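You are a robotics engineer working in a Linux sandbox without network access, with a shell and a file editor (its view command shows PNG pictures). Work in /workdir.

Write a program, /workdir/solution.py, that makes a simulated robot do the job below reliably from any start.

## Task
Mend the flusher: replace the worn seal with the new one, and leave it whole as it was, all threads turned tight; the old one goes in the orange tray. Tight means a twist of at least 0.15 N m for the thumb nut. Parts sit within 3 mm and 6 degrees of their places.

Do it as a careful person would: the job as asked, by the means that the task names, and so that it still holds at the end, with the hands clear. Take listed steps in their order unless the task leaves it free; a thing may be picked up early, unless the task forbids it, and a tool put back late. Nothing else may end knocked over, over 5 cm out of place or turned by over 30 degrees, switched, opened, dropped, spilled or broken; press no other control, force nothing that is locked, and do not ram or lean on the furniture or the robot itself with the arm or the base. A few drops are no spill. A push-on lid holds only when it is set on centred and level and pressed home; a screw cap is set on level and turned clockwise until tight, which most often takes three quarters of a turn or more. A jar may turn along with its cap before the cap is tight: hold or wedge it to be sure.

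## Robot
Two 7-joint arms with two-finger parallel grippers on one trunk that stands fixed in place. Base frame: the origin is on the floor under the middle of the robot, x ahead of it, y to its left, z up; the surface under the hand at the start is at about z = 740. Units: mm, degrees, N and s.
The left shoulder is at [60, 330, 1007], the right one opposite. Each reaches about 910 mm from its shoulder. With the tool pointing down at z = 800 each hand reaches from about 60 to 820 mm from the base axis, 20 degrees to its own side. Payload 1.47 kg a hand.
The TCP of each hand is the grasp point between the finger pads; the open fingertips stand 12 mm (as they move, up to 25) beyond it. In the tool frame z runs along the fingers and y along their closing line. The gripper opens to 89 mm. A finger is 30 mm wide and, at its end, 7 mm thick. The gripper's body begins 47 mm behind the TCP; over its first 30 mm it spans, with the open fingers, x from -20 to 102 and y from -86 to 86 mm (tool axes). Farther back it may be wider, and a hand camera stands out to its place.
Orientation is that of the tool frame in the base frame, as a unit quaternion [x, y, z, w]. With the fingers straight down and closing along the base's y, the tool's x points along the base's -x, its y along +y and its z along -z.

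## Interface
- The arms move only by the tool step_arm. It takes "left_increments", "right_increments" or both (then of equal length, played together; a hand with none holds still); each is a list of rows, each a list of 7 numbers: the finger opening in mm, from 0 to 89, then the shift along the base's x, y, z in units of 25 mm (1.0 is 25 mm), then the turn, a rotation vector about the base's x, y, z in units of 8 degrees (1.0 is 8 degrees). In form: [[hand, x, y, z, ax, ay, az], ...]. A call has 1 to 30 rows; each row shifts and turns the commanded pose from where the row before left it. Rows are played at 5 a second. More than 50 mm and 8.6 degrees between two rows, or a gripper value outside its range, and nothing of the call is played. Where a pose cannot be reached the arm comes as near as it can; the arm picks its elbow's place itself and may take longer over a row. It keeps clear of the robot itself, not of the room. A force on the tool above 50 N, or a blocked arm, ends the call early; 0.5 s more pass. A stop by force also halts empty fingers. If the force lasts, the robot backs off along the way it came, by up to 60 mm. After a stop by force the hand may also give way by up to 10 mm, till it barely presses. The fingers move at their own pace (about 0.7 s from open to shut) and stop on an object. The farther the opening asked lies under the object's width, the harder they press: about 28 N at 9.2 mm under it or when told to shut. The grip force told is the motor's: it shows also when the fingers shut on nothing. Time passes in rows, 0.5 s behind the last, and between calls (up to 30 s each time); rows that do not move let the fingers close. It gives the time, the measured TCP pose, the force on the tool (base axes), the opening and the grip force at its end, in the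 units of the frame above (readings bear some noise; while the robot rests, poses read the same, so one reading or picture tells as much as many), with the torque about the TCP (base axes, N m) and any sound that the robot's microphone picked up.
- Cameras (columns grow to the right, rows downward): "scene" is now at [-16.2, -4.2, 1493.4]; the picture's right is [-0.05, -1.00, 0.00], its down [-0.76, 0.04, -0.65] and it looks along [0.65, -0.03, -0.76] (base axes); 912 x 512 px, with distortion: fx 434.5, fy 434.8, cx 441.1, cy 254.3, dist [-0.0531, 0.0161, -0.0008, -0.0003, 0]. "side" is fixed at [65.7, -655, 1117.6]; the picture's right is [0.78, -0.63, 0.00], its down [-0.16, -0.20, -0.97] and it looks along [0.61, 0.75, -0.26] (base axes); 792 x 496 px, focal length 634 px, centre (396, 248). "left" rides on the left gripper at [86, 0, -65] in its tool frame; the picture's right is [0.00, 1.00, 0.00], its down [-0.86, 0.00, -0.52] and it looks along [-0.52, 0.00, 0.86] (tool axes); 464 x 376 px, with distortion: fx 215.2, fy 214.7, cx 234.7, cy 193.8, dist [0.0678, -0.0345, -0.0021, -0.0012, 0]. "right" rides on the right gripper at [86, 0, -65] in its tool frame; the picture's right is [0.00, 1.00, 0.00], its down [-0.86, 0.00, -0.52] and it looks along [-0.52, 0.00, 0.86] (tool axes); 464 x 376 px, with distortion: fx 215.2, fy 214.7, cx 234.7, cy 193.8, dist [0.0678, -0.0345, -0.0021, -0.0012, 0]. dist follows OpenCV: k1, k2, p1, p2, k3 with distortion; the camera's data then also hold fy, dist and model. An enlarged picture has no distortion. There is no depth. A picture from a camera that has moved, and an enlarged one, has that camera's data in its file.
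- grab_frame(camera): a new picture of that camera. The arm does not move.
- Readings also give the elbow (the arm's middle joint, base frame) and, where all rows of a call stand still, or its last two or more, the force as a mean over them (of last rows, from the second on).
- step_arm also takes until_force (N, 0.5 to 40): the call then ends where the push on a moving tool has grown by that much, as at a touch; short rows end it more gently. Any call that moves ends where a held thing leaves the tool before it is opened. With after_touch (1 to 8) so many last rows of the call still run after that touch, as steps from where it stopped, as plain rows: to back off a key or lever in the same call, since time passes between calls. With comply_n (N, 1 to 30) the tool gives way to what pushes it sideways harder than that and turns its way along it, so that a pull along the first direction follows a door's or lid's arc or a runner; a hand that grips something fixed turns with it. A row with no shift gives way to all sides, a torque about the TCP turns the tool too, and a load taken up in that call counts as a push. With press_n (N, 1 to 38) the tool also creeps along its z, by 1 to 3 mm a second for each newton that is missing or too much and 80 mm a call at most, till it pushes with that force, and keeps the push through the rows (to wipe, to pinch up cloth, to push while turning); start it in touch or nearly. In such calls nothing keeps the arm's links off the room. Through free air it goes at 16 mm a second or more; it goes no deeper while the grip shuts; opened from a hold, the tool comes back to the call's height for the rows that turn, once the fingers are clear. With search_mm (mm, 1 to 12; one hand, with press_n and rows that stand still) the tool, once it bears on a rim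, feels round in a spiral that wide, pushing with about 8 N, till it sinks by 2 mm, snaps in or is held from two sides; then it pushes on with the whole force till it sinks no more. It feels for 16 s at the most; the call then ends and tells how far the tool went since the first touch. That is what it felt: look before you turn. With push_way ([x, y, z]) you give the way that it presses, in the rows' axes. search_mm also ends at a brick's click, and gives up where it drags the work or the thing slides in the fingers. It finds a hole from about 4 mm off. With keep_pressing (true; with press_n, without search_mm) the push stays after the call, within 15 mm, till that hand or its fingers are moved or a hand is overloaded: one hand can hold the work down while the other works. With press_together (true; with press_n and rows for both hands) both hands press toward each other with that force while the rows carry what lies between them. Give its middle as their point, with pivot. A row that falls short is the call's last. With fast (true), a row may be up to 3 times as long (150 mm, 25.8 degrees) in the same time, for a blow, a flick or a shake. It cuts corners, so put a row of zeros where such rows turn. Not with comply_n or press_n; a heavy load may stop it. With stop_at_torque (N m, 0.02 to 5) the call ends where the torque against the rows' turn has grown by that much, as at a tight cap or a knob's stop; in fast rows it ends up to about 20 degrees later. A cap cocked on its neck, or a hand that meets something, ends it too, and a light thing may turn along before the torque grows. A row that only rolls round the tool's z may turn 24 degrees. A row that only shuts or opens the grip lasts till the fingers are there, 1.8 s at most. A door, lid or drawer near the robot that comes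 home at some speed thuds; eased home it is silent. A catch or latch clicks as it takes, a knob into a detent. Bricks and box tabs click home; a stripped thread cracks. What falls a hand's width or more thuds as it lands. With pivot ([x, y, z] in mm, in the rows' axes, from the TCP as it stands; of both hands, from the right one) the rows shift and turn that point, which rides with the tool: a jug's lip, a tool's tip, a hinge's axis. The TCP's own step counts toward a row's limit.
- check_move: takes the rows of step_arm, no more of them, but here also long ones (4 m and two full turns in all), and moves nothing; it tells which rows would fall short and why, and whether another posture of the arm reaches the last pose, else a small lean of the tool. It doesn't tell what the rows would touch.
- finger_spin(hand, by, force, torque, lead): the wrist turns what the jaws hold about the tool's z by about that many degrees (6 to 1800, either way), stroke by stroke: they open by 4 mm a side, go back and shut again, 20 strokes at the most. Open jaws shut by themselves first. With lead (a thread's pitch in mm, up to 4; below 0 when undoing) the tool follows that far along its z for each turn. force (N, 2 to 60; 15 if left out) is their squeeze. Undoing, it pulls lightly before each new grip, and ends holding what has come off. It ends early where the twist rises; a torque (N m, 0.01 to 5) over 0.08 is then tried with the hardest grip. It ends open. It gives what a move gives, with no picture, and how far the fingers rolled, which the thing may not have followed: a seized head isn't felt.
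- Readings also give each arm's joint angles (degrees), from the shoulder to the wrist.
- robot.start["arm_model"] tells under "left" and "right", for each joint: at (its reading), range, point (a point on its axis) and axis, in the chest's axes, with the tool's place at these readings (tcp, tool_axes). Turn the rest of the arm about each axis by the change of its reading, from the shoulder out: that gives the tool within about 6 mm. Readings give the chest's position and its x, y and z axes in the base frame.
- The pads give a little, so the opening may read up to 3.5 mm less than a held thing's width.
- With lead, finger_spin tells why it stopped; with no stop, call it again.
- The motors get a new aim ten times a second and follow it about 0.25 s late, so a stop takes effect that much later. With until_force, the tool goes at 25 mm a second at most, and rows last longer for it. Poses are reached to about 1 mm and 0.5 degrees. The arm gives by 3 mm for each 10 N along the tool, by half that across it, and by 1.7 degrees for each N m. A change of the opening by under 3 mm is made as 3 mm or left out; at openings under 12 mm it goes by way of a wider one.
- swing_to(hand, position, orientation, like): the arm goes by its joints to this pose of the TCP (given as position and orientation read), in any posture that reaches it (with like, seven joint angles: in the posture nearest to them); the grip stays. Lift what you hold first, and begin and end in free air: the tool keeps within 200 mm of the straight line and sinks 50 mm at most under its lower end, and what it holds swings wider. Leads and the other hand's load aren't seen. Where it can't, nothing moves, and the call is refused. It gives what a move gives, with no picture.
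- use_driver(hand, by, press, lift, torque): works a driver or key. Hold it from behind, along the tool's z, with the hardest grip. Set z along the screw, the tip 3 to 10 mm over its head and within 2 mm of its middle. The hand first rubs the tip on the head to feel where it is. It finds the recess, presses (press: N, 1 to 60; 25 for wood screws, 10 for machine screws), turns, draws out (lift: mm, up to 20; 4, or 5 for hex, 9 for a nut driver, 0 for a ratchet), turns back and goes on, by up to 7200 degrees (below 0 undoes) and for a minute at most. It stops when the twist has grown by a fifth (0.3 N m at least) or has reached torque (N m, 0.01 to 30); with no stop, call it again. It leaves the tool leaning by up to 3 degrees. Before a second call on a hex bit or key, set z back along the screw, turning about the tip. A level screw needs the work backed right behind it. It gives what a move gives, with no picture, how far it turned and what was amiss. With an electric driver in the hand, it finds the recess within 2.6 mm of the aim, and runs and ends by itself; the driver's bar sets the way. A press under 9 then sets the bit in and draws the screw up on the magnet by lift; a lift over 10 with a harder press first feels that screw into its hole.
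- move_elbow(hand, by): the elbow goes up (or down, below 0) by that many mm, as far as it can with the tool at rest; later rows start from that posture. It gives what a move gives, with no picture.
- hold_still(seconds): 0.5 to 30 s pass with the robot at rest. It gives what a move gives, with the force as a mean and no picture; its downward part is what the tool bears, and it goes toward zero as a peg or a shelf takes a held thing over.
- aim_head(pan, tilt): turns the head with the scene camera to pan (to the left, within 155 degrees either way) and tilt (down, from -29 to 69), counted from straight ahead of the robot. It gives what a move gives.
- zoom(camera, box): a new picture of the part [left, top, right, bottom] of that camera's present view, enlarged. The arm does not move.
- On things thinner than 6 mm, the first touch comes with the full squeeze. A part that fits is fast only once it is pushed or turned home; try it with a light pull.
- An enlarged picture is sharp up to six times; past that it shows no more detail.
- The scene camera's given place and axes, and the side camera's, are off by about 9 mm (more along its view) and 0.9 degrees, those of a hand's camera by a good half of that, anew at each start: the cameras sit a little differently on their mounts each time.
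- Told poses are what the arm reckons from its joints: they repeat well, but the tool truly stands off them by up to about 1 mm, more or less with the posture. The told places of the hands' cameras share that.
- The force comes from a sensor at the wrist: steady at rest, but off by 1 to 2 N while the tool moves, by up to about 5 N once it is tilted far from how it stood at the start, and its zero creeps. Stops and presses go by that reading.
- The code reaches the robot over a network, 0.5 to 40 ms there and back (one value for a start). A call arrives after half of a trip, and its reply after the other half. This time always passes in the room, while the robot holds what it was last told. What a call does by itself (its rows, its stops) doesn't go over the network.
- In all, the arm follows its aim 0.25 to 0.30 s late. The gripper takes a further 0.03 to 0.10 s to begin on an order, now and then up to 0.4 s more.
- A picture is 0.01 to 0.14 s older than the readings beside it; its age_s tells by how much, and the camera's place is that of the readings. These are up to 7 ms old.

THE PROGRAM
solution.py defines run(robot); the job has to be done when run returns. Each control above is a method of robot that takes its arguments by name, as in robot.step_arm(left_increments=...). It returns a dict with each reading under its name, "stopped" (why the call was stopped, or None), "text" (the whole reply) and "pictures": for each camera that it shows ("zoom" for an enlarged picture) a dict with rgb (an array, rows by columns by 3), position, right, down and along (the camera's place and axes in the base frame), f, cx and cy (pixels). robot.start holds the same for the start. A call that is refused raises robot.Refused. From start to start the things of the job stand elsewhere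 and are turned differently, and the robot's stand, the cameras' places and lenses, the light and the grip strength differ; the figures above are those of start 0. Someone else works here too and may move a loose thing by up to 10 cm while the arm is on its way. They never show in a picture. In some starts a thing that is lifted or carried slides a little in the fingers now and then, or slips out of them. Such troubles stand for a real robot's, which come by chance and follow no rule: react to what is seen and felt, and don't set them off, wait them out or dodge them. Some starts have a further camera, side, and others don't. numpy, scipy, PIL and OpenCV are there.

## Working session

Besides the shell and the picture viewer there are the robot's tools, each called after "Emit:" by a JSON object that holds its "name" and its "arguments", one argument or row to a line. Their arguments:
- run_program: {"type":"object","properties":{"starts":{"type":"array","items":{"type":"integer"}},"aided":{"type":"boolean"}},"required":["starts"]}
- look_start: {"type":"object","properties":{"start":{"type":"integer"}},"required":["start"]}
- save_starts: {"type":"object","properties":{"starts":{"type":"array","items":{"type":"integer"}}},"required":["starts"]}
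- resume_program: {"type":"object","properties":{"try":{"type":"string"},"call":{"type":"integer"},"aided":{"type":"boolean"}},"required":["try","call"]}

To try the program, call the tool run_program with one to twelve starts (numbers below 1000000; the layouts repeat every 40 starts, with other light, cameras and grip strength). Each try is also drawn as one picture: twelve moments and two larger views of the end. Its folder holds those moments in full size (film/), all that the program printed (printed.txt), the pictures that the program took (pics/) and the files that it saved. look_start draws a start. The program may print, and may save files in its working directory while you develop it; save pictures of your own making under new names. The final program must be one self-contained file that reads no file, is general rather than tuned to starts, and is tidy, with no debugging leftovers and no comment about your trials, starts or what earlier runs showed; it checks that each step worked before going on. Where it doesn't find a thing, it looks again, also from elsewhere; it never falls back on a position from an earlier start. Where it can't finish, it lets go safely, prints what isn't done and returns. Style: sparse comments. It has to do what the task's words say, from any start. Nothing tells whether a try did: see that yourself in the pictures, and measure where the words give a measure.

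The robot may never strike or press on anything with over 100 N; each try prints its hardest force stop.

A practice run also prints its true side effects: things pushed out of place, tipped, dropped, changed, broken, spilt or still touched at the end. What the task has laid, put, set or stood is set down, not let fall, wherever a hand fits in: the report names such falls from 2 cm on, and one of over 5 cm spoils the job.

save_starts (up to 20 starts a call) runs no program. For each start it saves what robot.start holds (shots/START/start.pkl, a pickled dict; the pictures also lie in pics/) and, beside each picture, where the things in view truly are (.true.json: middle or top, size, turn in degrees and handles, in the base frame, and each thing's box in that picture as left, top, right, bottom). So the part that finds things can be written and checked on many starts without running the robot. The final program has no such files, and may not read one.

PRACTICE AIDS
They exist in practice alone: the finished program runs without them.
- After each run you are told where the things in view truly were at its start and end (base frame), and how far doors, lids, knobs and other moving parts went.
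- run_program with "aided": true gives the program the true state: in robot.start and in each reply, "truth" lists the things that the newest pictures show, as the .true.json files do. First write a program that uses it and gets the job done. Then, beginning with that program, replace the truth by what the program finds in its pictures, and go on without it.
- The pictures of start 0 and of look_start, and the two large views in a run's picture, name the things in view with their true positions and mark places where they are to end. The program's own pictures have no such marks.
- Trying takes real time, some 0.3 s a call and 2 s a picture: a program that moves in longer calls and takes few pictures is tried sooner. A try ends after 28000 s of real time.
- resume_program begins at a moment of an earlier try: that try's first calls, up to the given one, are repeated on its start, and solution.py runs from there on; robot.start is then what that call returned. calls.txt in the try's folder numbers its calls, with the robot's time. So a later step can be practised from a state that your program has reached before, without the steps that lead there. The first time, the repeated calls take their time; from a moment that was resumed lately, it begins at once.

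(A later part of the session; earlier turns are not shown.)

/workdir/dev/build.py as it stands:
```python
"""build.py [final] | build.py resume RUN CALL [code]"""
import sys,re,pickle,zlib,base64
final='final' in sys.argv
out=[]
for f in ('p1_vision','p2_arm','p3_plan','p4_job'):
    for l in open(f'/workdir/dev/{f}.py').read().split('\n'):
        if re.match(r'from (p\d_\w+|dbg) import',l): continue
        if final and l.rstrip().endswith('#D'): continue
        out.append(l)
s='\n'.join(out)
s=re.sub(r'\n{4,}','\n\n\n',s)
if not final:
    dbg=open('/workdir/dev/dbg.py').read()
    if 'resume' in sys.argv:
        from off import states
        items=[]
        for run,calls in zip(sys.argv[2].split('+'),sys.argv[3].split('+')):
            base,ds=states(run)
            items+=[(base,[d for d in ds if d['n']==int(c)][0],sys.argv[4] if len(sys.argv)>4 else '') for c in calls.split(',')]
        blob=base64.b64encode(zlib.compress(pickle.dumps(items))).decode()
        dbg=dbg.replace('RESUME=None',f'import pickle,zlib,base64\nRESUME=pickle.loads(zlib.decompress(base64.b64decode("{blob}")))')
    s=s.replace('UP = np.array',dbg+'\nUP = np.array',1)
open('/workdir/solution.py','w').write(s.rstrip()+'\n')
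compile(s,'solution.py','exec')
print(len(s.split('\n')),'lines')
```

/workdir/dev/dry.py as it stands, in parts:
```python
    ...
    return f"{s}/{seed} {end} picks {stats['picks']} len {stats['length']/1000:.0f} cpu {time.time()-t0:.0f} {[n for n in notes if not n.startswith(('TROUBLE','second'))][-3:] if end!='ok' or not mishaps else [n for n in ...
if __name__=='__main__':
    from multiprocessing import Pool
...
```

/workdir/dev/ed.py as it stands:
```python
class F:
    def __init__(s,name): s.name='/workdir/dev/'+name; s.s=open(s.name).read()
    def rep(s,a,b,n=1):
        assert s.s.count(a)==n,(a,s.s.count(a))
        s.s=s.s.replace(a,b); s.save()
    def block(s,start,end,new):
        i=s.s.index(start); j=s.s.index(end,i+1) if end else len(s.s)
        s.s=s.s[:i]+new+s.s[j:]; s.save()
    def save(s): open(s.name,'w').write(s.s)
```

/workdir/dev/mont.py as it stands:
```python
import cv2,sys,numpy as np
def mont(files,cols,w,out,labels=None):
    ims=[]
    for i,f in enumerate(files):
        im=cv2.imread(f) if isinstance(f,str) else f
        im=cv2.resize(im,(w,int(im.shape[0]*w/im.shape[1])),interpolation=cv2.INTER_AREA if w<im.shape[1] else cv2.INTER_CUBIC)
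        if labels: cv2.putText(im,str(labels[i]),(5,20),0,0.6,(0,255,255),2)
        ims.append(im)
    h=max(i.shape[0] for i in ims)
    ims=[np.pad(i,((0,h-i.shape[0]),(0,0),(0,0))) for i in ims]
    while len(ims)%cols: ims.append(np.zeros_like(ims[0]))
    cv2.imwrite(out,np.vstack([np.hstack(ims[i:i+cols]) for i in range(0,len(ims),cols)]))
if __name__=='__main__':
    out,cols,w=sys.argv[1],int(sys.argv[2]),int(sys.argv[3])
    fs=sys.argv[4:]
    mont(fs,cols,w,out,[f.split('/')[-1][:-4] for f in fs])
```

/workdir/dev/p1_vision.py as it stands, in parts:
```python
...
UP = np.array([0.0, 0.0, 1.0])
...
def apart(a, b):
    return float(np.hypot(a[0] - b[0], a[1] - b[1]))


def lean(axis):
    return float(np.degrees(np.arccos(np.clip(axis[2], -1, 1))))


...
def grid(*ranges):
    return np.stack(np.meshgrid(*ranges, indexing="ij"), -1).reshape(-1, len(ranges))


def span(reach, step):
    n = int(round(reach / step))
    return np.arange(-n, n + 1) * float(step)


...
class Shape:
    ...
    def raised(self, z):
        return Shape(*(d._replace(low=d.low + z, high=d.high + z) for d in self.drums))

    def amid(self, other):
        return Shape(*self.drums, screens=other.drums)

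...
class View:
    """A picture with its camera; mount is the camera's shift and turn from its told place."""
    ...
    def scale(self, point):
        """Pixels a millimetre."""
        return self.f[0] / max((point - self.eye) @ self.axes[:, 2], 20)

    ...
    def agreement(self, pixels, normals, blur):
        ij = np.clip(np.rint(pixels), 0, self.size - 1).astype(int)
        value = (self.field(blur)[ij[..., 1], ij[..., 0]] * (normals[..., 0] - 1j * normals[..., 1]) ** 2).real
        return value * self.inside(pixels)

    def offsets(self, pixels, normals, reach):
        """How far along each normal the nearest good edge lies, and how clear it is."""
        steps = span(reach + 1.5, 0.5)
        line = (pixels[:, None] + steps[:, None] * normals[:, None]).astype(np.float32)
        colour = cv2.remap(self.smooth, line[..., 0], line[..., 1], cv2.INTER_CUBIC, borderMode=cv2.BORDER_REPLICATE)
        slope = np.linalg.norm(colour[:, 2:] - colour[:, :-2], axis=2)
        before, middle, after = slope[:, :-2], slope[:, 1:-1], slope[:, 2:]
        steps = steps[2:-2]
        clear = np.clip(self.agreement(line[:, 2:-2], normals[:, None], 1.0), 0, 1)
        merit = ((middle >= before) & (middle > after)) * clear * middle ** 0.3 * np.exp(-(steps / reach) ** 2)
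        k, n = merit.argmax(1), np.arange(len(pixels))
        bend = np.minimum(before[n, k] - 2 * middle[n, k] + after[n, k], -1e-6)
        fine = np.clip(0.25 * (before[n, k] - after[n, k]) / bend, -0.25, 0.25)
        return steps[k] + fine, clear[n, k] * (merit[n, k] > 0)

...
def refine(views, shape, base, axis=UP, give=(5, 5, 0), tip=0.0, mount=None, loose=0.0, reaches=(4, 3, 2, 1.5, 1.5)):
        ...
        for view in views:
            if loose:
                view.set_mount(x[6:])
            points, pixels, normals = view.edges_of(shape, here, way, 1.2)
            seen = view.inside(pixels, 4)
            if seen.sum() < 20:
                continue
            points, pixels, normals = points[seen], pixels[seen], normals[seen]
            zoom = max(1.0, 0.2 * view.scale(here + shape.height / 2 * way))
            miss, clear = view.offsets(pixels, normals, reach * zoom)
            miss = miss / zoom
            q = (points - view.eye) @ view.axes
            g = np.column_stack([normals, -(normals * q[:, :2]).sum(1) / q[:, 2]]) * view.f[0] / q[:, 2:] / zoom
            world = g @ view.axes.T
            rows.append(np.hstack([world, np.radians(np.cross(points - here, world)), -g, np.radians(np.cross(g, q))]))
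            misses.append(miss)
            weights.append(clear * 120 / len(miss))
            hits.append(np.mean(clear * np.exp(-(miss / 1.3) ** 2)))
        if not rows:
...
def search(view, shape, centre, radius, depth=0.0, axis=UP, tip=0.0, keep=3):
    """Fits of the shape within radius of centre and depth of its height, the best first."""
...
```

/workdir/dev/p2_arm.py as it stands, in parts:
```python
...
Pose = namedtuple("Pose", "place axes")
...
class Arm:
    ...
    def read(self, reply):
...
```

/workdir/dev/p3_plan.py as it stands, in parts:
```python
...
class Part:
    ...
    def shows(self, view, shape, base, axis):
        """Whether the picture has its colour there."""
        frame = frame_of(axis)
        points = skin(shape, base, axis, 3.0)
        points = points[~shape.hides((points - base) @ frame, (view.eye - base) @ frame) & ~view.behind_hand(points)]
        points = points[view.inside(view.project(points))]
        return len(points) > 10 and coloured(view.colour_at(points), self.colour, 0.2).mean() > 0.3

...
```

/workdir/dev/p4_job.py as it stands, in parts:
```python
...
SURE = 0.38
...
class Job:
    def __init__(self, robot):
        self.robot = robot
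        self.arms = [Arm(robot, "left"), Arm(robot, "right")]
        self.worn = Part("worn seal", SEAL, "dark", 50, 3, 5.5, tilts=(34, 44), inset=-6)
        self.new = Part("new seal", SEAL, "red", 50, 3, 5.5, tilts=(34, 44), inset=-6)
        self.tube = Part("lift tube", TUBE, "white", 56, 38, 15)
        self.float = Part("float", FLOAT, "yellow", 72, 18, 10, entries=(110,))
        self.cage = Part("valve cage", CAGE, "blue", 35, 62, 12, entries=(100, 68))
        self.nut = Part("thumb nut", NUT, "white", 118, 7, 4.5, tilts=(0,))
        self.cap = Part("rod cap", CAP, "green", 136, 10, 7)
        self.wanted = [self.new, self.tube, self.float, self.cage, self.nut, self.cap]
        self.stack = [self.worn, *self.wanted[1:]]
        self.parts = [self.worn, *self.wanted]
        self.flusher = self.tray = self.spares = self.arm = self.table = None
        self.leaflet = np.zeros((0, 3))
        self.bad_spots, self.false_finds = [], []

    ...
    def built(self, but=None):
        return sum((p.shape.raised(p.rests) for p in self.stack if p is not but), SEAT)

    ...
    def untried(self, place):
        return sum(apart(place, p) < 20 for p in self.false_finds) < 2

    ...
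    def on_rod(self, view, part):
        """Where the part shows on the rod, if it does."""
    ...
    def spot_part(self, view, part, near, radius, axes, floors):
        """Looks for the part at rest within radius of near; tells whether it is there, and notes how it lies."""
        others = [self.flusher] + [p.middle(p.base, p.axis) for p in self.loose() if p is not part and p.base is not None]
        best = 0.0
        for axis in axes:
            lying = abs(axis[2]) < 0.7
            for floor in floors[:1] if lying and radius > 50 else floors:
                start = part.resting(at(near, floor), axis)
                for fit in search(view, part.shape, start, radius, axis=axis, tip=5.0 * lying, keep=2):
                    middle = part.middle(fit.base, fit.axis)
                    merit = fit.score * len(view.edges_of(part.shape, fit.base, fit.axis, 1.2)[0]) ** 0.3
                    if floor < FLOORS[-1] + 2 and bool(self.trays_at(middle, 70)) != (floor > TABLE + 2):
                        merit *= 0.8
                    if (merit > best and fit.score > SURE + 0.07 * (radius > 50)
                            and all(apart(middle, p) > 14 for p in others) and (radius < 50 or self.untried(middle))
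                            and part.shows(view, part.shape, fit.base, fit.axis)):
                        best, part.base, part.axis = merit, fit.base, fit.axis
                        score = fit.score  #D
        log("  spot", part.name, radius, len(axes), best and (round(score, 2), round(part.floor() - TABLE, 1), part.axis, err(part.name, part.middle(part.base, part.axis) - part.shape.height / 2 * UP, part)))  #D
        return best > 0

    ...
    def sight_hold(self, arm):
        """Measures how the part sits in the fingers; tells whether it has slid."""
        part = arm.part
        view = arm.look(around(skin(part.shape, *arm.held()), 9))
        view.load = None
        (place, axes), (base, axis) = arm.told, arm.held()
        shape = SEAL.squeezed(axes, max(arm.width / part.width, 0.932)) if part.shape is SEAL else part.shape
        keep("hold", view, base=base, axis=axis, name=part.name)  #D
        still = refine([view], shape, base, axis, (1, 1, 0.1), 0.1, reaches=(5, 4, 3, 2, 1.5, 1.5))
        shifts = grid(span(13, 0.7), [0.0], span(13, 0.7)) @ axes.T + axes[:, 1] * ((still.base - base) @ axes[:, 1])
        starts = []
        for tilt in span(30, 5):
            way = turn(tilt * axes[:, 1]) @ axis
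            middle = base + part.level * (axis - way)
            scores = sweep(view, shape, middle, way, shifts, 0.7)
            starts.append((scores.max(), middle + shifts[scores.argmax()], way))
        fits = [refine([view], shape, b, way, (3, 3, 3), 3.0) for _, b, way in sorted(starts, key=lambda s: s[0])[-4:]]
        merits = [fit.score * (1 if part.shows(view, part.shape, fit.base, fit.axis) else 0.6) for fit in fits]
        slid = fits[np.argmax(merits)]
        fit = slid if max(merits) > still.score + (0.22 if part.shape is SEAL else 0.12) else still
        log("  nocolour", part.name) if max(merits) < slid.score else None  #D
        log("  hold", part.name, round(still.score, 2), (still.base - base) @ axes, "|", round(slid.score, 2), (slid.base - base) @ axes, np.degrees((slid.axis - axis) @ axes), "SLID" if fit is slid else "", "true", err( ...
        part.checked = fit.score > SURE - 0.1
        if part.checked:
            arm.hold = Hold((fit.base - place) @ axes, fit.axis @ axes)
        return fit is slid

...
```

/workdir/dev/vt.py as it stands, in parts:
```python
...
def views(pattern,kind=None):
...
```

```bash
cd /workdir/dev; cat > ev_blur.py <<'EOF'
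import sys,collections
from vt import *
import p1_vision,p4_job
from p4_job import *
from multiprocessing import Pool
p4_job.log=lambda *a:None; p4_job.keep=lambda *a,**k:None
K={'k':0.0,'floor':6.0}
def offsets(self,pixels,normals,reach):
    steps = span(reach + 1.5, 0.5)
    line = (pixels[:, None] + steps[:, None] * normals[:, None]).astype(np.float32)
    colour = cv2.remap(self.smooth, line[..., 0], line[..., 1], cv2.INTER_CUBIC, borderMode=cv2.BORDER_REPLICATE)
    slope = np.linalg.norm(colour[:, 2:] - colour[:, :-2], axis=2)
    before, middle, after = slope[:, :-2], slope[:, 1:-1], slope[:, 2:]
    steps = steps[2:-2]
    clear = np.clip(self.agreement(line[:, 2:-2], normals[:, None], float(np.clip(K['k']*self.sc,1,K['max']))), 0, 1)
    merit = ((middle >= before) & (middle > after)) * clear * middle ** 0.3 * np.exp(-(steps / reach) ** 2)
    k, n = merit.argmax(1), np.arange(len(pixels))
    bend = np.minimum(before[n, k] - 2 * middle[n, k] + after[n, k], -1e-6)
    fine = np.clip(0.25 * (before[n, k] - after[n, k]) / bend, -0.25, 0.25)
    return steps[k] + fine, clear[n, k] * (merit[n, k] > 0)
View.offsets=offsets
def mk():
    j=Job.__new__(Job)
    import p4_job
    A=p4_job.Arm; p4_job.Arm=lambda *a:None
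    j.__init__(None); p4_job.Arm=A
    return j
VAR=[(0,1,0.9),(0.27,2,0.9),(0.4,2,0.9),(0.27,2,1.3),(0.4,2,1.5)]
def one(f):
    out=[]; j=mk(); by={p.name:p for p in j.parts}
    for v,d in views(f):
        if d['kind']=='part':
            p=by[d['name']]; v.sc=v.scale(d['base'])
            if lean(d['axis'])>20: continue
            for q,tag in [(p,'pos')]+[(q,'neg') for q in (j.nut,j.tube) if q is not p and p.colour!='white']*(d['n']%3==0):
                r=[];b=[]
                for K['k'],K['max'],sm in VAR:
                    v.smooth=cv2.GaussianBlur(v.rgb,(0,0),sm)
                    fits=[x for x in search(v,q.shape,d['base'],8 if q is p else 30,keep=2) if q.shows(v,q.shape,x.base,UP)]
                    r.append(fits[0].score if fits else 0); b.append(fits[0].base if fits else d['base'])
                out.append((tag+' spot '+q.name,d['file'][-3:],r,np.array(b)-b[0]))
        if d['kind']=='level':
            p=by[d['name']]; j.flusher=d['flusher']; j.stack=[by[n] for n,_ in d['stack']]
            for n,r in d['stack']: by[n].rests=r
            v.sc=v.scale(j.flusher+p.home*UP)
            r=[];b=[]
            for K['k'],K['max'],sm in VAR:
                v.smooth=cv2.GaussianBlur(v.rgb,(0,0),sm)
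                sh=p.shape.amid(j.built(p).raised(-p.rests))
                x=search(v,sh,j.flusher+p.rests*UP,2,2,keep=1)[0]; r.append(x.score); b.append(x.base)
            out.append(('pos level '+p.name,d['file'][-3:],r,np.array(b)-b[0]))
            nxt={'worn seal':j.tube,'new seal':j.tube,'valve cage':j.nut,'thumb nut':j.cap,'lift tube':j.float}.get(p.name)
            if nxt:
                r=[]
                for K['k'],K['max'],sm in VAR:
                    v.smooth=cv2.GaussianBlur(v.rgb,(0,0),sm)
                    x=search(v,nxt.shape.amid(j.built().raised(-nxt.home)),j.flusher+(nxt.home+8)*UP,2,8,keep=2)[0]; r.append(x.score)
                out.append(('neg level '+nxt.name,d['file'][-3:],r,np.zeros((len(VAR),3))))
    return out
if __name__=='__main__':
    fs=[glob.glob(f'../runs/*_start{s}/views.pkl')[-1] for s in (140,138,124,130,143,110,122,134,114,132)]
    with Pool(2) as P: R=sum(P.map(one,fs,1),[])
    D=collections.defaultdict(list)
    for k,s,r,b in R: D[k].append((r,b))
    for k in sorted(D):
        a=np.array([x[0] for x in D[k]]); b=np.array([x[1] for x in D[k]])
        if k[:3]=='pos':
            ok=a[:,0]>0.25; a=a[ok]; b=b[ok]
            print(f'{k:22s}',len(a),'min',a.min(0),'med',np.median(a,0),'shift',np.abs(b).max(2).mean(0))
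        else: print(f'{k:22s}',len(a),'max',a.max(0),'med',np.median(a,0))
EOF
OMP_NUM_THREADS=1 timeout 570 python3 ev_blur.py
```

```text
neg level float        20 max [0.2 0.2 0.2 0.2 0.2] med [0.2 0.2 0.2 0.2 0.2]
neg level lift tube    20 max [0.3 0.3 0.3 0.3 0.3] med [0.3 0.3 0.3 0.3 0.3]
neg level rod cap      40 max [0.2 0.2 0.2 0.2 0.3] med [0.1 0.1 0.1 0.1 0.1]
neg level thumb nut    20 max [0.2 0.2 0.1 0.2 0.2] med [0.1 0.1 0.1 0.1 0.1]
neg spot lift tube     37 max [0.2 0.3 0.3 0.3 0.3] med [0.1 0.2 0.2 0.2 0.2]
neg spot thumb nut     37 max [0.4 0.4 0.4 0.4 0.4] med [0.2 0.2 0.2 0.2 0.2]
pos level float        20 min [0.7 0.7 0.7 0.7 0.6] med [0.8 0.8 0.8 0.7 0.7] shift [0. 0. 0. 0. 0.]
pos level lift tube    20 min [0.6 0.6 0.6 0.6 0.6] med [0.7 0.7 0.7 0.6 0.6] shift [0.  0.  0.  0.1 0.1]
pos level new seal     10 min [0.7 0.7 0.7 0.7 0.7] med [0.8 0.8 0.8 0.8 0.7] shift [0.  0.  0.  0.  0.1]
pos level rod cap      19 min [0.5 0.5 0.6 0.5 0.5] med [0.6 0.6 0.6 0.6 0.6] shift [0.  0.  0.  0.1 0.1]
pos level thumb nut    40 min [0.5 0.5 0.5 0.5 0.4] med [0.5 0.5 0.6 0.5 0.5] shift [0.  0.1 0.1 0.2 0.3]
pos level valve cage   20 min [0.6 0.6 0.7 0.6 0.6] med [0.7 0.7 0.7 0.7 0.7] shift [0.  0.  0.  0.  0.1]
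pos level worn seal    10 min [0.6 0.6 0.6 0.6 0.6] med [0.7 0.7 0.7 0.7 0.7] shift [0.  0.  0.  0.1 0.1]
pos spot float         20 min [0.7 0.7 0.7 0.7 0.7] med [0.8 0.8 0.8 0.8 0.8] shift [0. 0. 0. 0. 0.]
pos spot lift tube     21 min [0.6 0.6 0.6 0.6 0.6] med [0.6 0.6 0.6 0.6 0.6] shift [0. 0. 0. 0. 0.]
pos spot new seal      16 min [0.3 0.4 0.4 0.3 0.6] med [0.8 0.8 0.8 0.8 0.8] shift [0.  0.  0.  0.1 0. ]
pos spot rod cap       31 min [0.3 0.3 0.4 0.3 0.4] med [0.5 0.6 0.6 0.6 0.6] shift [0. 0. 0. 0. 0.]
pos spot thumb nut     21 min [0.4 0.5 0.5 0.4 0.4] med [0.5 0.5 0.6 0.5 0.5] shift [0. 0. 0. 0. 0.]
pos spot valve cage    21 min [0.6 0.6 0.7 0.6 0.6] med [0.7 0.7 0.7 0.7 0.7] shift [0. 0. 0. 0. 0.]
pos spot worn seal     13 min [0.7 0.7 0.7 0.7 0.7] med [0.8 0.8 0.8 0.8 0.8] shift [0. 0. 0. 0. 0.]
```

```bash
cd /workdir/dev; python3 - <<'EOF'
s=open('ev_blur.py').read()
s=s.replace("VAR=[(0,1,0.9),(0.27,2,0.9),(0.4,2,0.9),(0.27,2,1.3),(0.4,2,1.5)]","""VAR=[(0,1,6),(0.27,2,6),(0.4,2,6),(0.4,2,3),(0.4,2,1.5),(0.3,1.5,2)]
def field(self, blur):
    blur = round(max(blur, 0.8) * 4) / 4
    if (blur,K['floor']) not in self.fields:
        soft = cv2.GaussianBlur(self.rgb, (0, 0), blur)
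        gx, gy = (cv2.Sobel(soft, cv2.CV_32F, i, 1 - i) * (blur / 8) for i in (1, 0))
        xx, xy, yy = (gx * gx).sum(2), (gx * gy).sum(2), (gy * gy).sum(2)
        floor = K['floor'] + 6 * np.median((xx + yy)[::3, ::3])
        self.fields[blur,K['floor']] = ((xx - yy + 2j * xy) / (xx + yy + floor)).astype(np.complex64)
    return self.fields[blur,K['floor']]
View.field=field""")
s=s.replace("K['k'],K['max'],sm in","K['k'],K['max'],K['floor'] in").replace("v.smooth=cv2.GaussianBlur(v.rgb,(0,0),sm)","pass")
s=s.replace("a=np.array([x[0] for x in D[k]]); b=np.array([x[1] for x in D[k]])","a=np.rint(100*np.array([x[0] for x in D[k]])).astype(int); b=100*np.array([x[1] for x in D[k]])").replace("a[:,0]>0.25","a[:,0]>25").replace("np.median(a,0)","np.median(a,0).astype(int)").replace("max(2).mean(0)","max(2).mean(0).astype(int)")
open('ev_blur.py','w').write(s)
EOF
OMP_NUM_THREADS=1 timeout 570 python3 ev_blur.py
```

```text
neg level float        20 max [19 19 19 20 20 21] med [17 17 17 17 17 17]
neg level lift tube    20 max [30 30 30 31 31 31] med [27 27 28 28 28 28]
neg level rod cap      40 max [22 21 23 25 27 21] med [12 12 13 13 13 13]
neg level thumb nut    20 max [16 16 15 15 16 15] med [12 12 12 12 12 13]
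neg spot lift tube     37 max [24 26 28 28 28 28] med [15 17 18 18 19 18]
neg spot thumb nut     37 max [38 43 42 44 44 42] med [22 23 24 24 24 23]
pos level float        20 min [67 67 67 68 69 69] med [76 76 77 78 78 78] shift [0 0 1 1 1 0]
pos level lift tube    20 min [60 60 60 60 60 62] med [66 66 66 67 67 67] shift [0 0 1 1 1 1]
pos level new seal     10 min [71 72 74 74 75 74] med [78 79 80 81 81 81] shift [0 1 1 1 0 1]
pos level rod cap      19 min [52 55 55 57 58 57] med [64 65 64 65 65 66] shift [0 1 2 2 2 2]
pos level thumb nut    40 min [48 48 47 48 48 49] med [54 55 55 55 56 55] shift [ 0  6 10 11 11  7]
pos level valve cage   20 min [65 65 68 69 69 67] med [73 73 74 76 76 75] shift [0 0 0 0 0 0]
pos level worn seal    10 min [59 60 56 58 59 63] med [72 71 68 69 69 73] shift [0 1 2 2 2 1]
pos spot float         20 min [66 68 69 70 70 69] med [77 78 78 79 79 79] shift [0 0 0 0 0 0]
pos spot lift tube     21 min [57 57 57 58 58 58] med [63 64 64 65 65 65] shift [0 0 0 0 0 0]
pos spot new seal      16 min [33 37 41 41 42 38] med [80 82 84 85 85 83] shift [0 0 0 0 8 0]
pos spot rod cap       31 min [28 32 39 41 42 37] med [51 57 57 59 60 58] shift [0 0 0 0 0 0]
pos spot thumb nut     21 min [41 49 49 50 50 46] med [51 55 56 56 56 54] shift [0 2 2 2 2 1]
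pos spot valve cage    21 min [64 64 65 65 66 65] med [72 72 73 74 74 74] shift [0 0 0 0 0 0]
pos spot worn seal     13 min [66 68 68 69 70 70] med [77 77 76 76 77 80] shift [0 0 0 0 0 0]
```

```bash
cd /workdir/dev; cat > /tmp/e7.py <<'EOF'
from ed import F
f=F('p1_vision.py')
f.rep('''    def offsets(self, pixels, normals, reach):''','''    def offsets(self, pixels, normals, reach, blur):''')
f.rep('''normals[:, None], 1.0), 0, 1)''','''normals[:, None], blur), 0, 1)''')
f.rep('''            zoom = max(1.0, 0.2 * view.scale(here + shape.height / 2 * way))
            miss, clear = view.offsets(pixels, normals, reach * zoom)
''','''            scale = view.scale(here + shape.height / 2 * way)
            zoom = max(1.0, 0.2 * scale)
            miss, clear = view.offsets(pixels, normals, reach * zoom, np.clip(0.4 * scale, 1, 2))
''')
f=F('p4_job.py')
f.rep('''        best = 0.0
        for axis in axes:''','''        best, least = 0.0, SURE + np.interp(radius, [8, 30, 150], [-0.08, 0, 0.07])
        for axis in axes:''')
f.rep('''                    if (merit > best and fit.score > SURE + 0.07 * (radius > 50)
                            and all(apart(middle, p) > 14 for p in others) and (radius < 50 or self.untried(middle))
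                            and part.shows(view, part.shape, fit.base, fit.axis)):''','''                    if (merit > best and fit.score > least and all(apart(middle, p) > 14 for p in others)
                            and (radius < 50 or self.untried(middle))
                            and part.shows(view, part.shape, fit.base, fit.axis)):''')
f.rep('''        shifts = grid(span(13, 0.7), [0.0], span(13, 0.7)) @ axes.T + axes[:, 1] * ((still.base - base) @ axes[:, 1])
''','''        sideways = (still.base - base) @ axes[:, 1]
        shifts = grid(span(13, 0.7), [sideways], np.arange(-13, max(13, part.gripped), 0.7)) @ axes.T
''')
EOF
PYTHONPATH=. python3 /tmp/e7.py
cat > ev_hold.py <<'EOF'
import sys,collections
from vt import *
import p4_job
from p4_job import *
from multiprocessing import Pool
p4_job.keep=lambda *a,**k:None; p4_job.err=lambda *a:''
def mk():
    j=Job.__new__(Job)
    A=p4_job.Arm; p4_job.Arm=lambda *a:None
    j.__init__(None); p4_job.Arm=A
    return j
def one(f):
    out=[]; j=mk(); by={p.name:p for p in j.parts}
    for v,d in views(f):
        L=[]; p4_job.log=lambda *a:L.append(a)
        p=by[d['name']]
        if d['kind']=='hold':
            class A: pass
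            a=A(); a.part=p; a.told=Pose(*v.fingers[:2]); a.width=v.fingers[2]; a.look=lambda *x:v; a.held=lambda:(d['base'],d['axis'])
            slid=j.sight_hold(a); l=L[-1]
            out.append(('hold',p.name,d['file'][-3:],d['n'],l[2],l[5],slid,l[6],l[7]))
        if d['kind']=='level':
            j.flusher=d['flusher']; j.stack=[by[n] for n,_ in d['stack']]
            for n,r in d['stack']: by[n].rests=r
            r=j.on_rod(v,p); l=L[-1]
            out.append(('level',p.name,d['file'][-3:],d['n'],l[2],l[3],l[5]=='AWAY',l[4],r is None))
    return out
if __name__=='__main__':
    fs=sorted(sum((glob.glob(f'../runs/{r}_*/views.pkl') for r in sys.argv[1:]),[]))
    with Pool(2) as P: R=sum(P.map(one,fs,1),[])
    pickle.dump(R,open('/tmp/R.pkl','wb'))
    D=collections.defaultdict(list)
    for r in R:
        if r[6] and not (r[0]=='level' and r[1]=='thumb nut' and 6.5<r[7][2]<9.5) or r[0]=='level' and r[8]: print(*r)
        if not r[6]: D[r[0],r[1]].append((round(r[5]-r[4],2),r[4]))
    for k in sorted(D): print(k,len(D[k]),'gain',sorted(x[0] for x in D[k])[-4:],'low',sorted(x[1] for x in D[k])[:3])
EOF
OMP_NUM_THREADS=1 timeout 575 python3 ev_hold.py 047 048
```

```text
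hold lift tube 121 266 0.33 0.57 True [-0.8 -0.   3.8] [0.3 0.1 0. ]
hold rod cap 121 459 0.35 0.69 True [ 1.5  0.4 -4.1] [-1.3  0.1  0. ]
hold valve cage 124 123 0.3 0.71 True [-0.1  0.   5.5] [0. 0. 0.]
level thumb nut 125 352 0.27 0.54 True [ 1.7 -0.6  9.7] False
hold valve cage 133 327 0.31 0.72 True [0.2 0.1 2. ] [-0.2 -0.  -0. ]
hold valve cage 136 288 0.26 0.81 True [-2.9 -0.1 20.4] [-2.4 -0.  -0.4]
hold valve cage 136 293 0.19 0.79 True [-2.6  0.2 20. ] [-2.3 -0.  -0.4]
hold rod cap 138 34 0.25 0.63 True [ 1.1 -0.6 -3.8] [-0.9  0.2  0. ]
hold new seal 139 227 0.16 0.55 True [-1.8  1.  -2.5] [-2.6 -1.6 -1.6]
('hold', 'float') 48 gain [0.07, 0.08, 0.09, 0.09] low [0.59, 0.6, 0.6]
('hold', 'lift tube') 48 gain [0.04, 0.04, 0.06, 0.09] low [0.46, 0.47, 0.48]
('hold', 'new seal') 24 gain [0.11, 0.11, 0.13, 0.2] low [0.46, 0.56, 0.57]
('hold', 'rod cap') 47 gain [0.1, 0.1, 0.11, 0.11] low [0.38, 0.55, 0.56]
('hold', 'thumb nut') 48 gain [0.05, 0.06, 0.07, 0.07] low [0.52, 0.52, 0.53]
('hold', 'valve cage') 48 gain [0.1, 0.11, 0.11, 0.12] low [0.39, 0.59, 0.63]
('hold', 'worn seal') 25 gain [0.14, 0.15, 0.16, 0.18] low [0.47, 0.48, 0.5]
('level', 'float') 48 gain [0.02, 0.02, 0.03, 0.03] low [0.66, 0.68, 0.69]
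('level', 'lift tube') 48 gain [0.01, 0.01, 0.02, 0.02] low [0.59, 0.6, 0.61]
('level', 'new seal') 24 gain [0.01, 0.02, 0.03, 0.05] low [0.74, 0.76, 0.76]
('level', 'rod cap') 47 gain [0.02, 0.03, 0.03, 0.03] low [0.53, 0.57, 0.59]
('level', 'thumb nut') 48 gain [0.03, 0.04, 0.04, 0.06] low [0.44, 0.46, 0.46]
('level', 'valve cage') 48 gain [0.03, 0.04, 0.04, 0.04] low [0.67, 0.68, 0.7]
('level', 'worn seal') 24 gain [0.05, 0.06, 0.06, 0.08] low [0.57, 0.57, 0.57]
```

```bash
cd /workdir/dev; python3 build.py
```

```text
1741 lines
```

Emit:
{"name": "run_program", "arguments": {
  "starts": [140,144,145,146,147,148,149,150,151,152,153,154]
}}

```text
start 140: the program ran to its end; ended at 1012 s after 494 calls; force stops 0; side effects: none; picture: runs/049_start140/film.png
truly, at the start (base frame, mm): valve seat middle [696.0, 130.0, 813.0], turned -56.0 degrees; new seal middle [690.0, 357.0, 757.0], turned -85.0 degrees; valve cage middle [696.0, 130.0, 816.0], turned -56.0 degrees; thumb nut middle [696.0, 130.0, 864.0], turned -56.0 degrees; rod cap middle [696.0, 130.0, 884.0], turned -56.0 degrees; worn seal middle [696.0, 130.0, 793.0], turned -56.0 degrees; orange tray top [647.0, -239.0, 744.0], turned -75.0 degrees
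truly, at the end (base frame, mm): valve seat middle [696.0, 130.0, 813.0], turned -59.0 degrees; new seal middle [696.0, 130.0, 793.0], turned -109.0 degrees; valve cage middle [696.0, 130.0, 816.0], turned -58.0 degrees; thumb nut middle [696.0, 130.0, 864.0], turned -62.0 degrees; rod cap middle [696.0, 130.0, 884.0], turned -54.0 degrees; worn seal middle [648.0, -236.0, 747.0], turned -81.0 degrees; orange tray top [648.0, -239.0, 744.0], turned -75.0 degrees
Trying again: the float has left the hand.
The thumb nut is tight at 0.32 N m.

start 144: the program ran to its end; ended at 966 s after 465 calls; force stops 0; side effects: none; picture: runs/049_start144/film.png
truly, at the start (base frame, mm): valve seat middle [484.0, 371.0, 813.0], turned -115.0 degrees; new seal middle [615.0, 489.0, 757.0], turned -75.0 degrees; valve cage middle [484.0, 371.0, 816.0], turned -115.0 degrees; thumb nut middle [484.0, 371.0, 864.0], turned -115.0 degrees; rod cap middle [484.0, 371.0, 884.0], turned -115.0 degrees; worn seal middle [484.0, 371.0, 793.0], turned -115.0 degrees; orange tray top [627.0, -147.0, 744.0], turned -108.0 degrees; scrap tray middle [627.0, -147.0, 752.0], turned -108.0 degrees
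truly, at the end (base frame, mm): valve seat middle [483.0, 370.0, 813.0], turned -116.0 degrees; new seal middle [484.0, 371.0, 793.0], turned -47.0 degrees; valve cage middle [483.0, 371.0, 816.0], turned -115.0 degrees; thumb nut middle [483.0, 370.0, 864.0], turned -121.0 degrees; rod cap middle [483.0, 370.0, 884.0], turned -114.0 degrees; worn seal middle [627.0, -147.0, 747.0], turned -160.0 degrees; orange tray top [627.0, -147.0, 744.0], turned -108.0 degrees
The thumb nut is tight at 0.33 N m.

start 145: the program ran to its end; ended at 959 s after 464 calls; force stops 0; side effects: none; picture: runs/049_start145/film.png
truly, at the start (base frame, mm): valve seat middle [539.0, 123.0, 813.0], turned -110.0 degrees; new seal middle [600.0, 517.0, 757.0], turned -81.0 degrees; valve cage middle [539.0, 123.0, 816.0], turned -110.0 degrees; thumb nut middle [539.0, 123.0, 864.0], turned -110.0 degrees; rod cap middle [539.0, 123.0, 884.0], turned -110.0 degrees; worn seal middle [539.0, 123.0, 793.0], turned -110.0 degrees; orange tray top [593.0, -115.0, 744.0], turned -105.0 degrees; scrap tray middle [593.0, -115.0, 752.0], turned -105.0 degrees
truly, at the end (base frame, mm): valve seat middle [538.0, 123.0, 813.0], turned -113.0 degrees; new seal middle [539.0, 123.0, 793.0], turned -128.0 degrees; valve cage middle [538.0, 124.0, 816.0], turned -113.0 degrees; thumb nut middle [538.0, 123.0, 864.0], turned -113.0 degrees; rod cap middle [538.0, 123.0, 884.0], turned -92.0 degrees; worn seal middle [593.0, -115.0, 747.0], turned -106.0 degrees; orange tray top [593.0, -116.0, 744.0], turned -105.0 degrees
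The thumb nut is tight at 0.36 N m.

start 146: the program ran to its end; ended at 931 s after 459 calls; force stops 0; side effects: none; picture: runs/049_start146/film.png
truly, at the start (base frame, mm): valve seat middle [546.0, 95.0, 813.0], turned -148.0 degrees; new seal middle [805.0, 454.0, 757.0], turned -95.0 degrees; valve cage middle [546.0, 95.0, 816.0], turned -148.0 degrees; thumb nut middle [546.0, 95.0, 864.0], turned -148.0 degrees; rod cap middle [546.0, 95.0, 884.0], turned -148.0 degrees; worn seal middle [546.0, 95.0, 793.0], turned -148.0 degrees; orange tray top [728.0, -170.0, 744.0], turned -71.0 degrees
truly, at the end (base frame, mm): valve seat middle [545.0, 95.0, 813.0], turned -148.0 degrees; new seal middle [545.0, 95.0, 793.0], turned -131.0 degrees; valve cage middle [546.0, 95.0, 816.0], turned -148.0 degrees; thumb nut middle [545.0, 95.0, 864.0], turned -151.0 degrees; rod cap middle [545.0, 95.0, 884.0], turned -147.0 degrees; worn seal middle [728.0, -169.0, 747.0], turned -159.0 degrees; orange tray top [728.0, -170.0, 744.0], turned -71.0 degrees
The thumb nut is tight at 0.30 N m.

start 147: the program ran to its end; ended at 999 s after 473 calls; force stops 0; side effects: none; picture: runs/049_start147/film.png
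truly, at the start (base frame, mm): valve seat middle [676.0, 93.0, 813.0], turned -130.0 degrees; new seal middle [778.0, 331.0, 757.0], turned -97.0 degrees; valve cage middle [676.0, 93.0, 816.0], turned -130.0 degrees; thumb nut middle [676.0, 93.0, 864.0], turned -130.0 degrees; rod cap middle [676.0, 93.0, 884.0], turned -130.0 degrees; worn seal middle [676.0, 93.0, 793.0], turned -130.0 degrees; orange tray top [757.0, -232.0, 744.0], turned -68.0 degrees
truly, at the end (base frame, mm): valve seat middle [676.0, 93.0, 813.0], turned -130.0 degrees; new seal middle [676.0, 93.0, 793.0], turned -119.0 degrees; valve cage middle [677.0, 93.0, 816.0], turned -130.0 degrees; thumb nut middle [676.0, 93.0, 864.0], turned -133.0 degrees; rod cap middle [676.0, 93.0, 884.0], turned -129.0 degrees; worn seal middle [758.0, -230.0, 747.0], turned -156.0 degrees; orange tray top [758.0, -232.0, 744.0], turned -68.0 degrees
The thumb nut is tight at 0.31 N m.

start 148: the program ran to its end; ended at 968 s after 462 calls; force stops 0; side effects: none; picture: runs/049_start148/film.png
truly, at the start (base frame, mm): valve seat middle [648.0, 139.0, 813.0], turned -60.0 degrees; new seal middle [729.0, 419.0, 757.0], turned -101.0 degrees; valve cage middle [648.0, 139.0, 816.0], turned -60.0 degrees; thumb nut middle [648.0, 139.0, 864.0], turned -60.0 degrees; rod cap middle [648.0, 139.0, 884.0], turned -60.0 degrees; worn seal middle [648.0, 139.0, 793.0], turned -60.0 degrees; orange tray top [695.0, -180.0, 744.0], turned -56.0 degrees
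truly, at the end (base frame, mm): valve seat middle [647.0, 139.0, 813.0], turned -60.0 degrees; new seal middle [648.0, 139.0, 793.0], turned -127.0 degrees; valve cage middle [647.0, 140.0, 816.0], turned -58.0 degrees; thumb nut middle [647.0, 139.0, 864.0], turned -74.0 degrees; rod cap middle [647.0, 139.0, 884.0], turned -40.0 degrees; worn seal middle [696.0, -179.0, 747.0], turned -76.0 degrees; orange tray top [695.0, -180.0, 744.0], turned -56.0 degrees
The thumb nut is tight at 0.30 N m.

start 149: the program ran to its end; ended at 956 s after 452 calls; force stops 0; side effects: none; picture: runs/049_start149/film.png
truly, at the start (base frame, mm): valve seat middle [720.0, 193.0, 813.0], turned -115.0 degrees; new seal middle [732.0, 377.0, 757.0], turned -96.0 degrees; valve cage middle [720.0, 193.0, 816.0], turned -115.0 degrees; thumb nut middle [720.0, 193.0, 864.0], turned -115.0 degrees; rod cap middle [720.0, 193.0, 884.0], turned -115.0 degrees; worn seal middle [720.0, 193.0, 793.0], turned -115.0 degrees; orange tray top [644.0, -188.0, 744.0], turned -92.0 degrees
truly, at the end (base frame, mm): valve seat middle [720.0, 192.0, 813.0], turned -119.0 degrees; new seal middle [720.0, 191.0, 793.0], turned -95.0 degrees; valve cage middle [720.0, 191.0, 816.0], turned -118.0 degrees; thumb nut middle [720.0, 192.0, 864.0], turned -120.0 degrees; rod cap middle [720.0, 192.0, 884.0], turned -116.0 degrees; worn seal middle [645.0, -185.0, 747.0], turned -148.0 degrees; orange tray top [644.0, -188.0, 744.0], turned -92.0 degrees
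truly, parts that move: green mailer left front ear turns from 90 (shut) to 0 (open) degrees: -0 at the start, -0 to -0 on the way, -0 at the end; green mailer front wall turns from 90 (shut) to 0 (open) degrees: 0 at the start, 0 to 0 on the way, 0 at the end
The thumb nut is tight at 0.33 N m.

start 150: the program ran to its end; ended at 946 s after 464 calls; force stops 0; side effects: none; picture: runs/049_start150/film.png
truly, at the start (base frame, mm): valve seat middle [569.0, 357.0, 813.0], turned -136.0 degrees; new seal middle [668.0, 502.0, 757.0], turned -109.0 degrees; valve cage middle [569.0, 357.0, 816.0], turned -136.0 degrees; thumb nut middle [569.0, 357.0, 864.0], turned -136.0 degrees; rod cap middle [569.0, 357.0, 884.0], turned -136.0 degrees; worn seal middle [569.0, 357.0, 793.0], turned -136.0 degrees; orange tray top [679.0, -75.0, 744.0], turned -79.0 degrees
truly, at the end (base frame, mm): valve seat middle [569.0, 357.0, 813.0], turned -137.0 degrees; new seal middle [569.0, 356.0, 793.0], turned -103.0 degrees; valve cage middle [569.0, 357.0, 816.0], turned -138.0 degrees; thumb nut middle [569.0, 357.0, 864.0], turned -157.0 degrees; rod cap middle [569.0, 357.0, 884.0], turned -139.0 degrees; worn seal middle [679.0, -75.0, 747.0], turned -178.0 degrees; orange tray top [679.0, -75.0, 744.0], turned -79.0 degrees
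The thumb nut is tight at 0.31 N m.

start 151: the program ran to its end; ended at 952 s after 471 calls; force stops 0; side effects: none; picture: runs/049_start151/film.png
truly, at the start (base frame, mm): valve seat middle [577.0, 234.0, 813.0], turned -132.0 degrees; new seal middle [619.0, 457.0, 757.0], turned -89.0 degrees; valve cage middle [577.0, 234.0, 816.0], turned -132.0 degrees; thumb nut middle [577.0, 234.0, 864.0], turned -132.0 degrees; rod cap middle [577.0, 234.0, 884.0], turned -132.0 degrees; worn seal middle [577.0, 234.0, 793.0], turned -132.0 degrees; orange tray top [636.0, -116.0, 744.0], turned -57.0 degrees; scrap tray middle [636.0, -116.0, 752.0], turned -57.0 degrees
truly, at the end (base frame, mm): valve seat middle [576.0, 234.0, 813.0], turned -134.0 degrees; new seal middle [576.0, 235.0, 793.0], turned -74.0 degrees; valve cage middle [576.0, 235.0, 816.0], turned -134.0 degrees; thumb nut middle [576.0, 234.0, 864.0], turned -137.0 degrees; rod cap middle [576.0, 234.0, 884.0], turned -131.0 degrees; worn seal middle [638.0, -114.0, 747.0], turned -159.0 degrees; orange tray top [637.0, -117.0, 744.0], turned -57.0 degrees
Trying again: the lift tube isn't where it was.
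The thumb nut is tight at 0.30 N m.

start 152: the program ran to its end; ended at 950 s after 450 calls; force stops 0; side effects: none; picture: runs/049_start152/film.png
truly, at the start (base frame, mm): valve seat middle [667.0, 7.0, 813.0], turned -54.0 degrees; new seal middle [635.0, 420.0, 757.0], turned -84.0 degrees; valve cage middle [667.0, 7.0, 816.0], turned -54.0 degrees; thumb nut middle [667.0, 7.0, 864.0], turned -54.0 degrees; rod cap middle [667.0, 7.0, 884.0], turned -54.0 degrees; worn seal middle [667.0, 7.0, 793.0], turned -54.0 degrees; orange tray top [686.0, -173.0, 744.0], turned -82.0 degrees; spares tray middle [635.0, 420.0, 749.0], turned -84.0 degrees
truly, at the end (base frame, mm): valve seat middle [667.0, 7.0, 813.0], turned -56.0 degrees; new seal middle [667.0, 7.0, 793.0], turned -123.0 degrees; valve cage middle [667.0, 6.0, 816.0], turned -57.0 degrees; thumb nut middle [667.0, 7.0, 864.0], turned -60.0 degrees; rod cap middle [667.0, 7.0, 884.0], turned -55.0 degrees; worn seal middle [686.0, -169.0, 747.0], turned -25.0 degrees; orange tray top [686.0, -173.0, 744.0], turned -82.0 degrees
The thumb nut is tight at 0.34 N m.

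start 153: the program ran to its end; ended at 976 s after 456 calls; force stops 0; side effects: none; picture: runs/049_start153/film.png
truly, at the start (base frame, mm): valve seat middle [690.0, 179.0, 813.0], turned -107.0 degrees; new seal middle [624.0, 329.0, 757.0], turned -73.0 degrees; valve cage middle [690.0, 179.0, 816.0], turned -107.0 degrees; thumb nut middle [690.0, 179.0, 864.0], turned -107.0 degrees; rod cap middle [690.0, 179.0, 884.0], turned -107.0 degrees; worn seal middle [690.0, 179.0, 793.0], turned -107.0 degrees; orange tray top [669.0, -278.0, 744.0], turned -80.0 degrees; spares tray middle [624.0, 329.0, 749.0], turned -73.0 degrees
truly, at the end (base frame, mm): valve seat middle [689.0, 179.0, 813.0], turned -105.0 degrees; new seal middle [689.0, 179.0, 793.0], turned -84.0 degrees; valve cage middle [689.0, 178.0, 816.0], turned -105.0 degrees; thumb nut middle [689.0, 179.0, 864.0], turned -101.0 degrees; rod cap middle [689.0, 179.0, 884.0], turned -107.0 degrees; worn seal middle [669.0, -276.0, 747.0], turned -138.0 degrees; orange tray top [670.0, -278.0, 744.0], turned -80.0 degrees
The thumb nut is tight at 0.32 N m.

start 154: the program ran to its end; ended at 981 s after 479 calls; force stops 0; side effects: none; picture: runs/049_start154/film.png
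truly, at the start (base frame, mm): valve seat middle [662.0, -174.0, 813.0], turned 117.0 degrees; new seal middle [633.0, -403.0, 757.0], turned 84.0 degrees; valve cage middle [662.0, -174.0, 816.0], turned 117.0 degrees; thumb nut middle [662.0, -174.0, 864.0], turned 117.0 degrees; rod cap middle [662.0, -174.0, 884.0], turned 117.0 degrees; worn seal middle [662.0, -174.0, 793.0], turned 117.0 degrees; orange tray top [627.0, 151.0, 744.0], turned 116.0 degrees; flusher leaflet middle [422.0, -182.0, 873.0], turned 92.0 degrees; scrap tray middle [627.0, 151.0, 752.0], turned 116.0 degrees
truly, at the end (base frame, mm): valve seat middle [661.0, -174.0, 813.0], turned 121.0 degrees; new seal middle [661.0, -174.0, 793.0], turned 112.0 degrees; valve cage middle [661.0, -174.0, 816.0], turned 120.0 degrees; thumb nut middle [661.0, -174.0, 864.0], turned 156.0 degrees; rod cap middle [661.0, -174.0, 884.0], turned 118.0 degrees; worn seal middle [629.0, 154.0, 747.0], turned 141.0 degrees; orange tray top [627.0, 151.0, 744.0], turned 116.0 degrees; flusher leaflet middle [422.0, -182.0, 873.0], turned 92.0 degrees
The thumb nut is tight at 0.31 N m.
```

```bash
cd /workdir/runs; for d in 047_* 048_* 049_*; do for n in $(grep "has left the hand" $d/log.txt | sed 's/^\[\([0-9]*\) .*/\1/'); do echo -n "$d $(grep "^\[$n .*left the hand" $d/log.txt | cut -d' ' -f5-6) : "; grep "^$n " $d/trace.txt | cut -d' ' -f5- | cut -c1-60 | tr '\n' ' '; awk -v n=$n '{k=substr($1,2)+0} k>n && /spot|level/ && !/ 0.0$/ {print substr($0,index($0,"]")+3,100); exit}' $d/log.txt; done; done; sed -n '/worn seal has left/,+12p' 048_start132/log.txt | cut -c1-170
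```

```text
047_start120 rod cap : n1 g10 d[0. 0. 0.] p[490.1, 271.7, 768.2] F[0.0, -0.1, 0.7]   spot rod cap 150 1 (0.76, (0.0), ([0., 0., 1.]), 'at [478.1 206.7 740. ]')
047_start123 float has : n1 g32 d[0. 0. 0.] p[349.0, -10.2, 771.8] F[-0.6, 0.0, 0.0]   spot float 150 1 (0.77, (0.0), ([0., 0., 1.]), 'at [324.3  56.8 740. ]')
048_start132 rod cap : n1 g10 d[-0.4 -0.1 -5. ] p[490.3, 168.6, 798.1] F[-0.3, 0.0,  spot rod cap 150 1 (0.61, (0.0), ([0., 0., 1.]), 'at [456.8 139.8 740. ]')
048_start132 worn seal : n30 g36 d[  12.  -144.6  -33.6] p[635.4, -63.3, 906.8] F[-1.  spot worn seal 150 1 (0.63, (0.0), ([0., 0., 1.]), 'at [569.3 -73.  740. ]')
048_start136 rod cap : n28 g10 d[ -34.4   10.2 -131.8] p[596.1, 142.7, 900.2] F[0.7  spot rod cap 150 1 (0.59, (0.0), ([0., 0., 1.]), 'at [598.4 141.4 740. ]')
048_start137 rod cap : n1 g10 d[0. 0. 0.] p[449.4, -30.0, 768.1] F[-0.1, 0.3, 0.2]   spot rod cap 150 1 (0.73, (0.0), ([0., 0., 1.]), 'at [468.4  58.2 740. ]')
048_start142 thumb nut : n4 g17 d[ -0.   -0.1 -16.9] p[588.8, 270.2, 786.0] F[-0.3, 0  spot thumb nut 150 1 (0.8, (0.0), ([0., 0., 1.]), 'at [587.5 267.  740. ]')
049_start140 float has : n4 g32 d[86.8 45.4 38.2] p[568.4, 89.2, 926.0] F[0.3, 0.1, -  spot float 150 12 (0.62, (-0.0), ([-0.9,  0.5, -0. ]), 'at [559.2  54.4 747.7]')
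[197 475s] TROUBLE the worn seal has left the hand
[197 475s] STEP [] []
[205 489s]   spot worn seal 150 1 (0.63, (0.0), ([0., 0., 1.]), 'at [569.3 -73.  740. ]')
[205 489s] STEP [] []
[215 515s]   spot worn seal 8 2 (0.77, (0.0), ([0., 0., 1.]), 'at [569.8 -73.1 740. ]')
[218 522s]   floor 0.8 [-2.1 -0.9 -0.5]
[220 523s]   grip worn seal 44.1 [-2.1 -1.2 -1.4]
[221 525s] STEP [] ['worn seal']
[224 529s]   tray True at [ 651.4 -276.7  744. ]
[225 529s]   hold worn seal 0.5 [0.4 0.3 0.4] | 0.51 [0.7 0.1 0.5] [-4.8  5.6 -4.1]  true at [ 659.5 -276.4  833.2]
[228 535s]   down worn seal 0.6 [-1.1 -1.4 -0.6]
[232 538s]   spot worn seal 8 1 (0.8, (4.0), ([0., 0., 1.]), 'at [ 651.5 -276.6  744. ]')
[233 538s] STEP [] []
```

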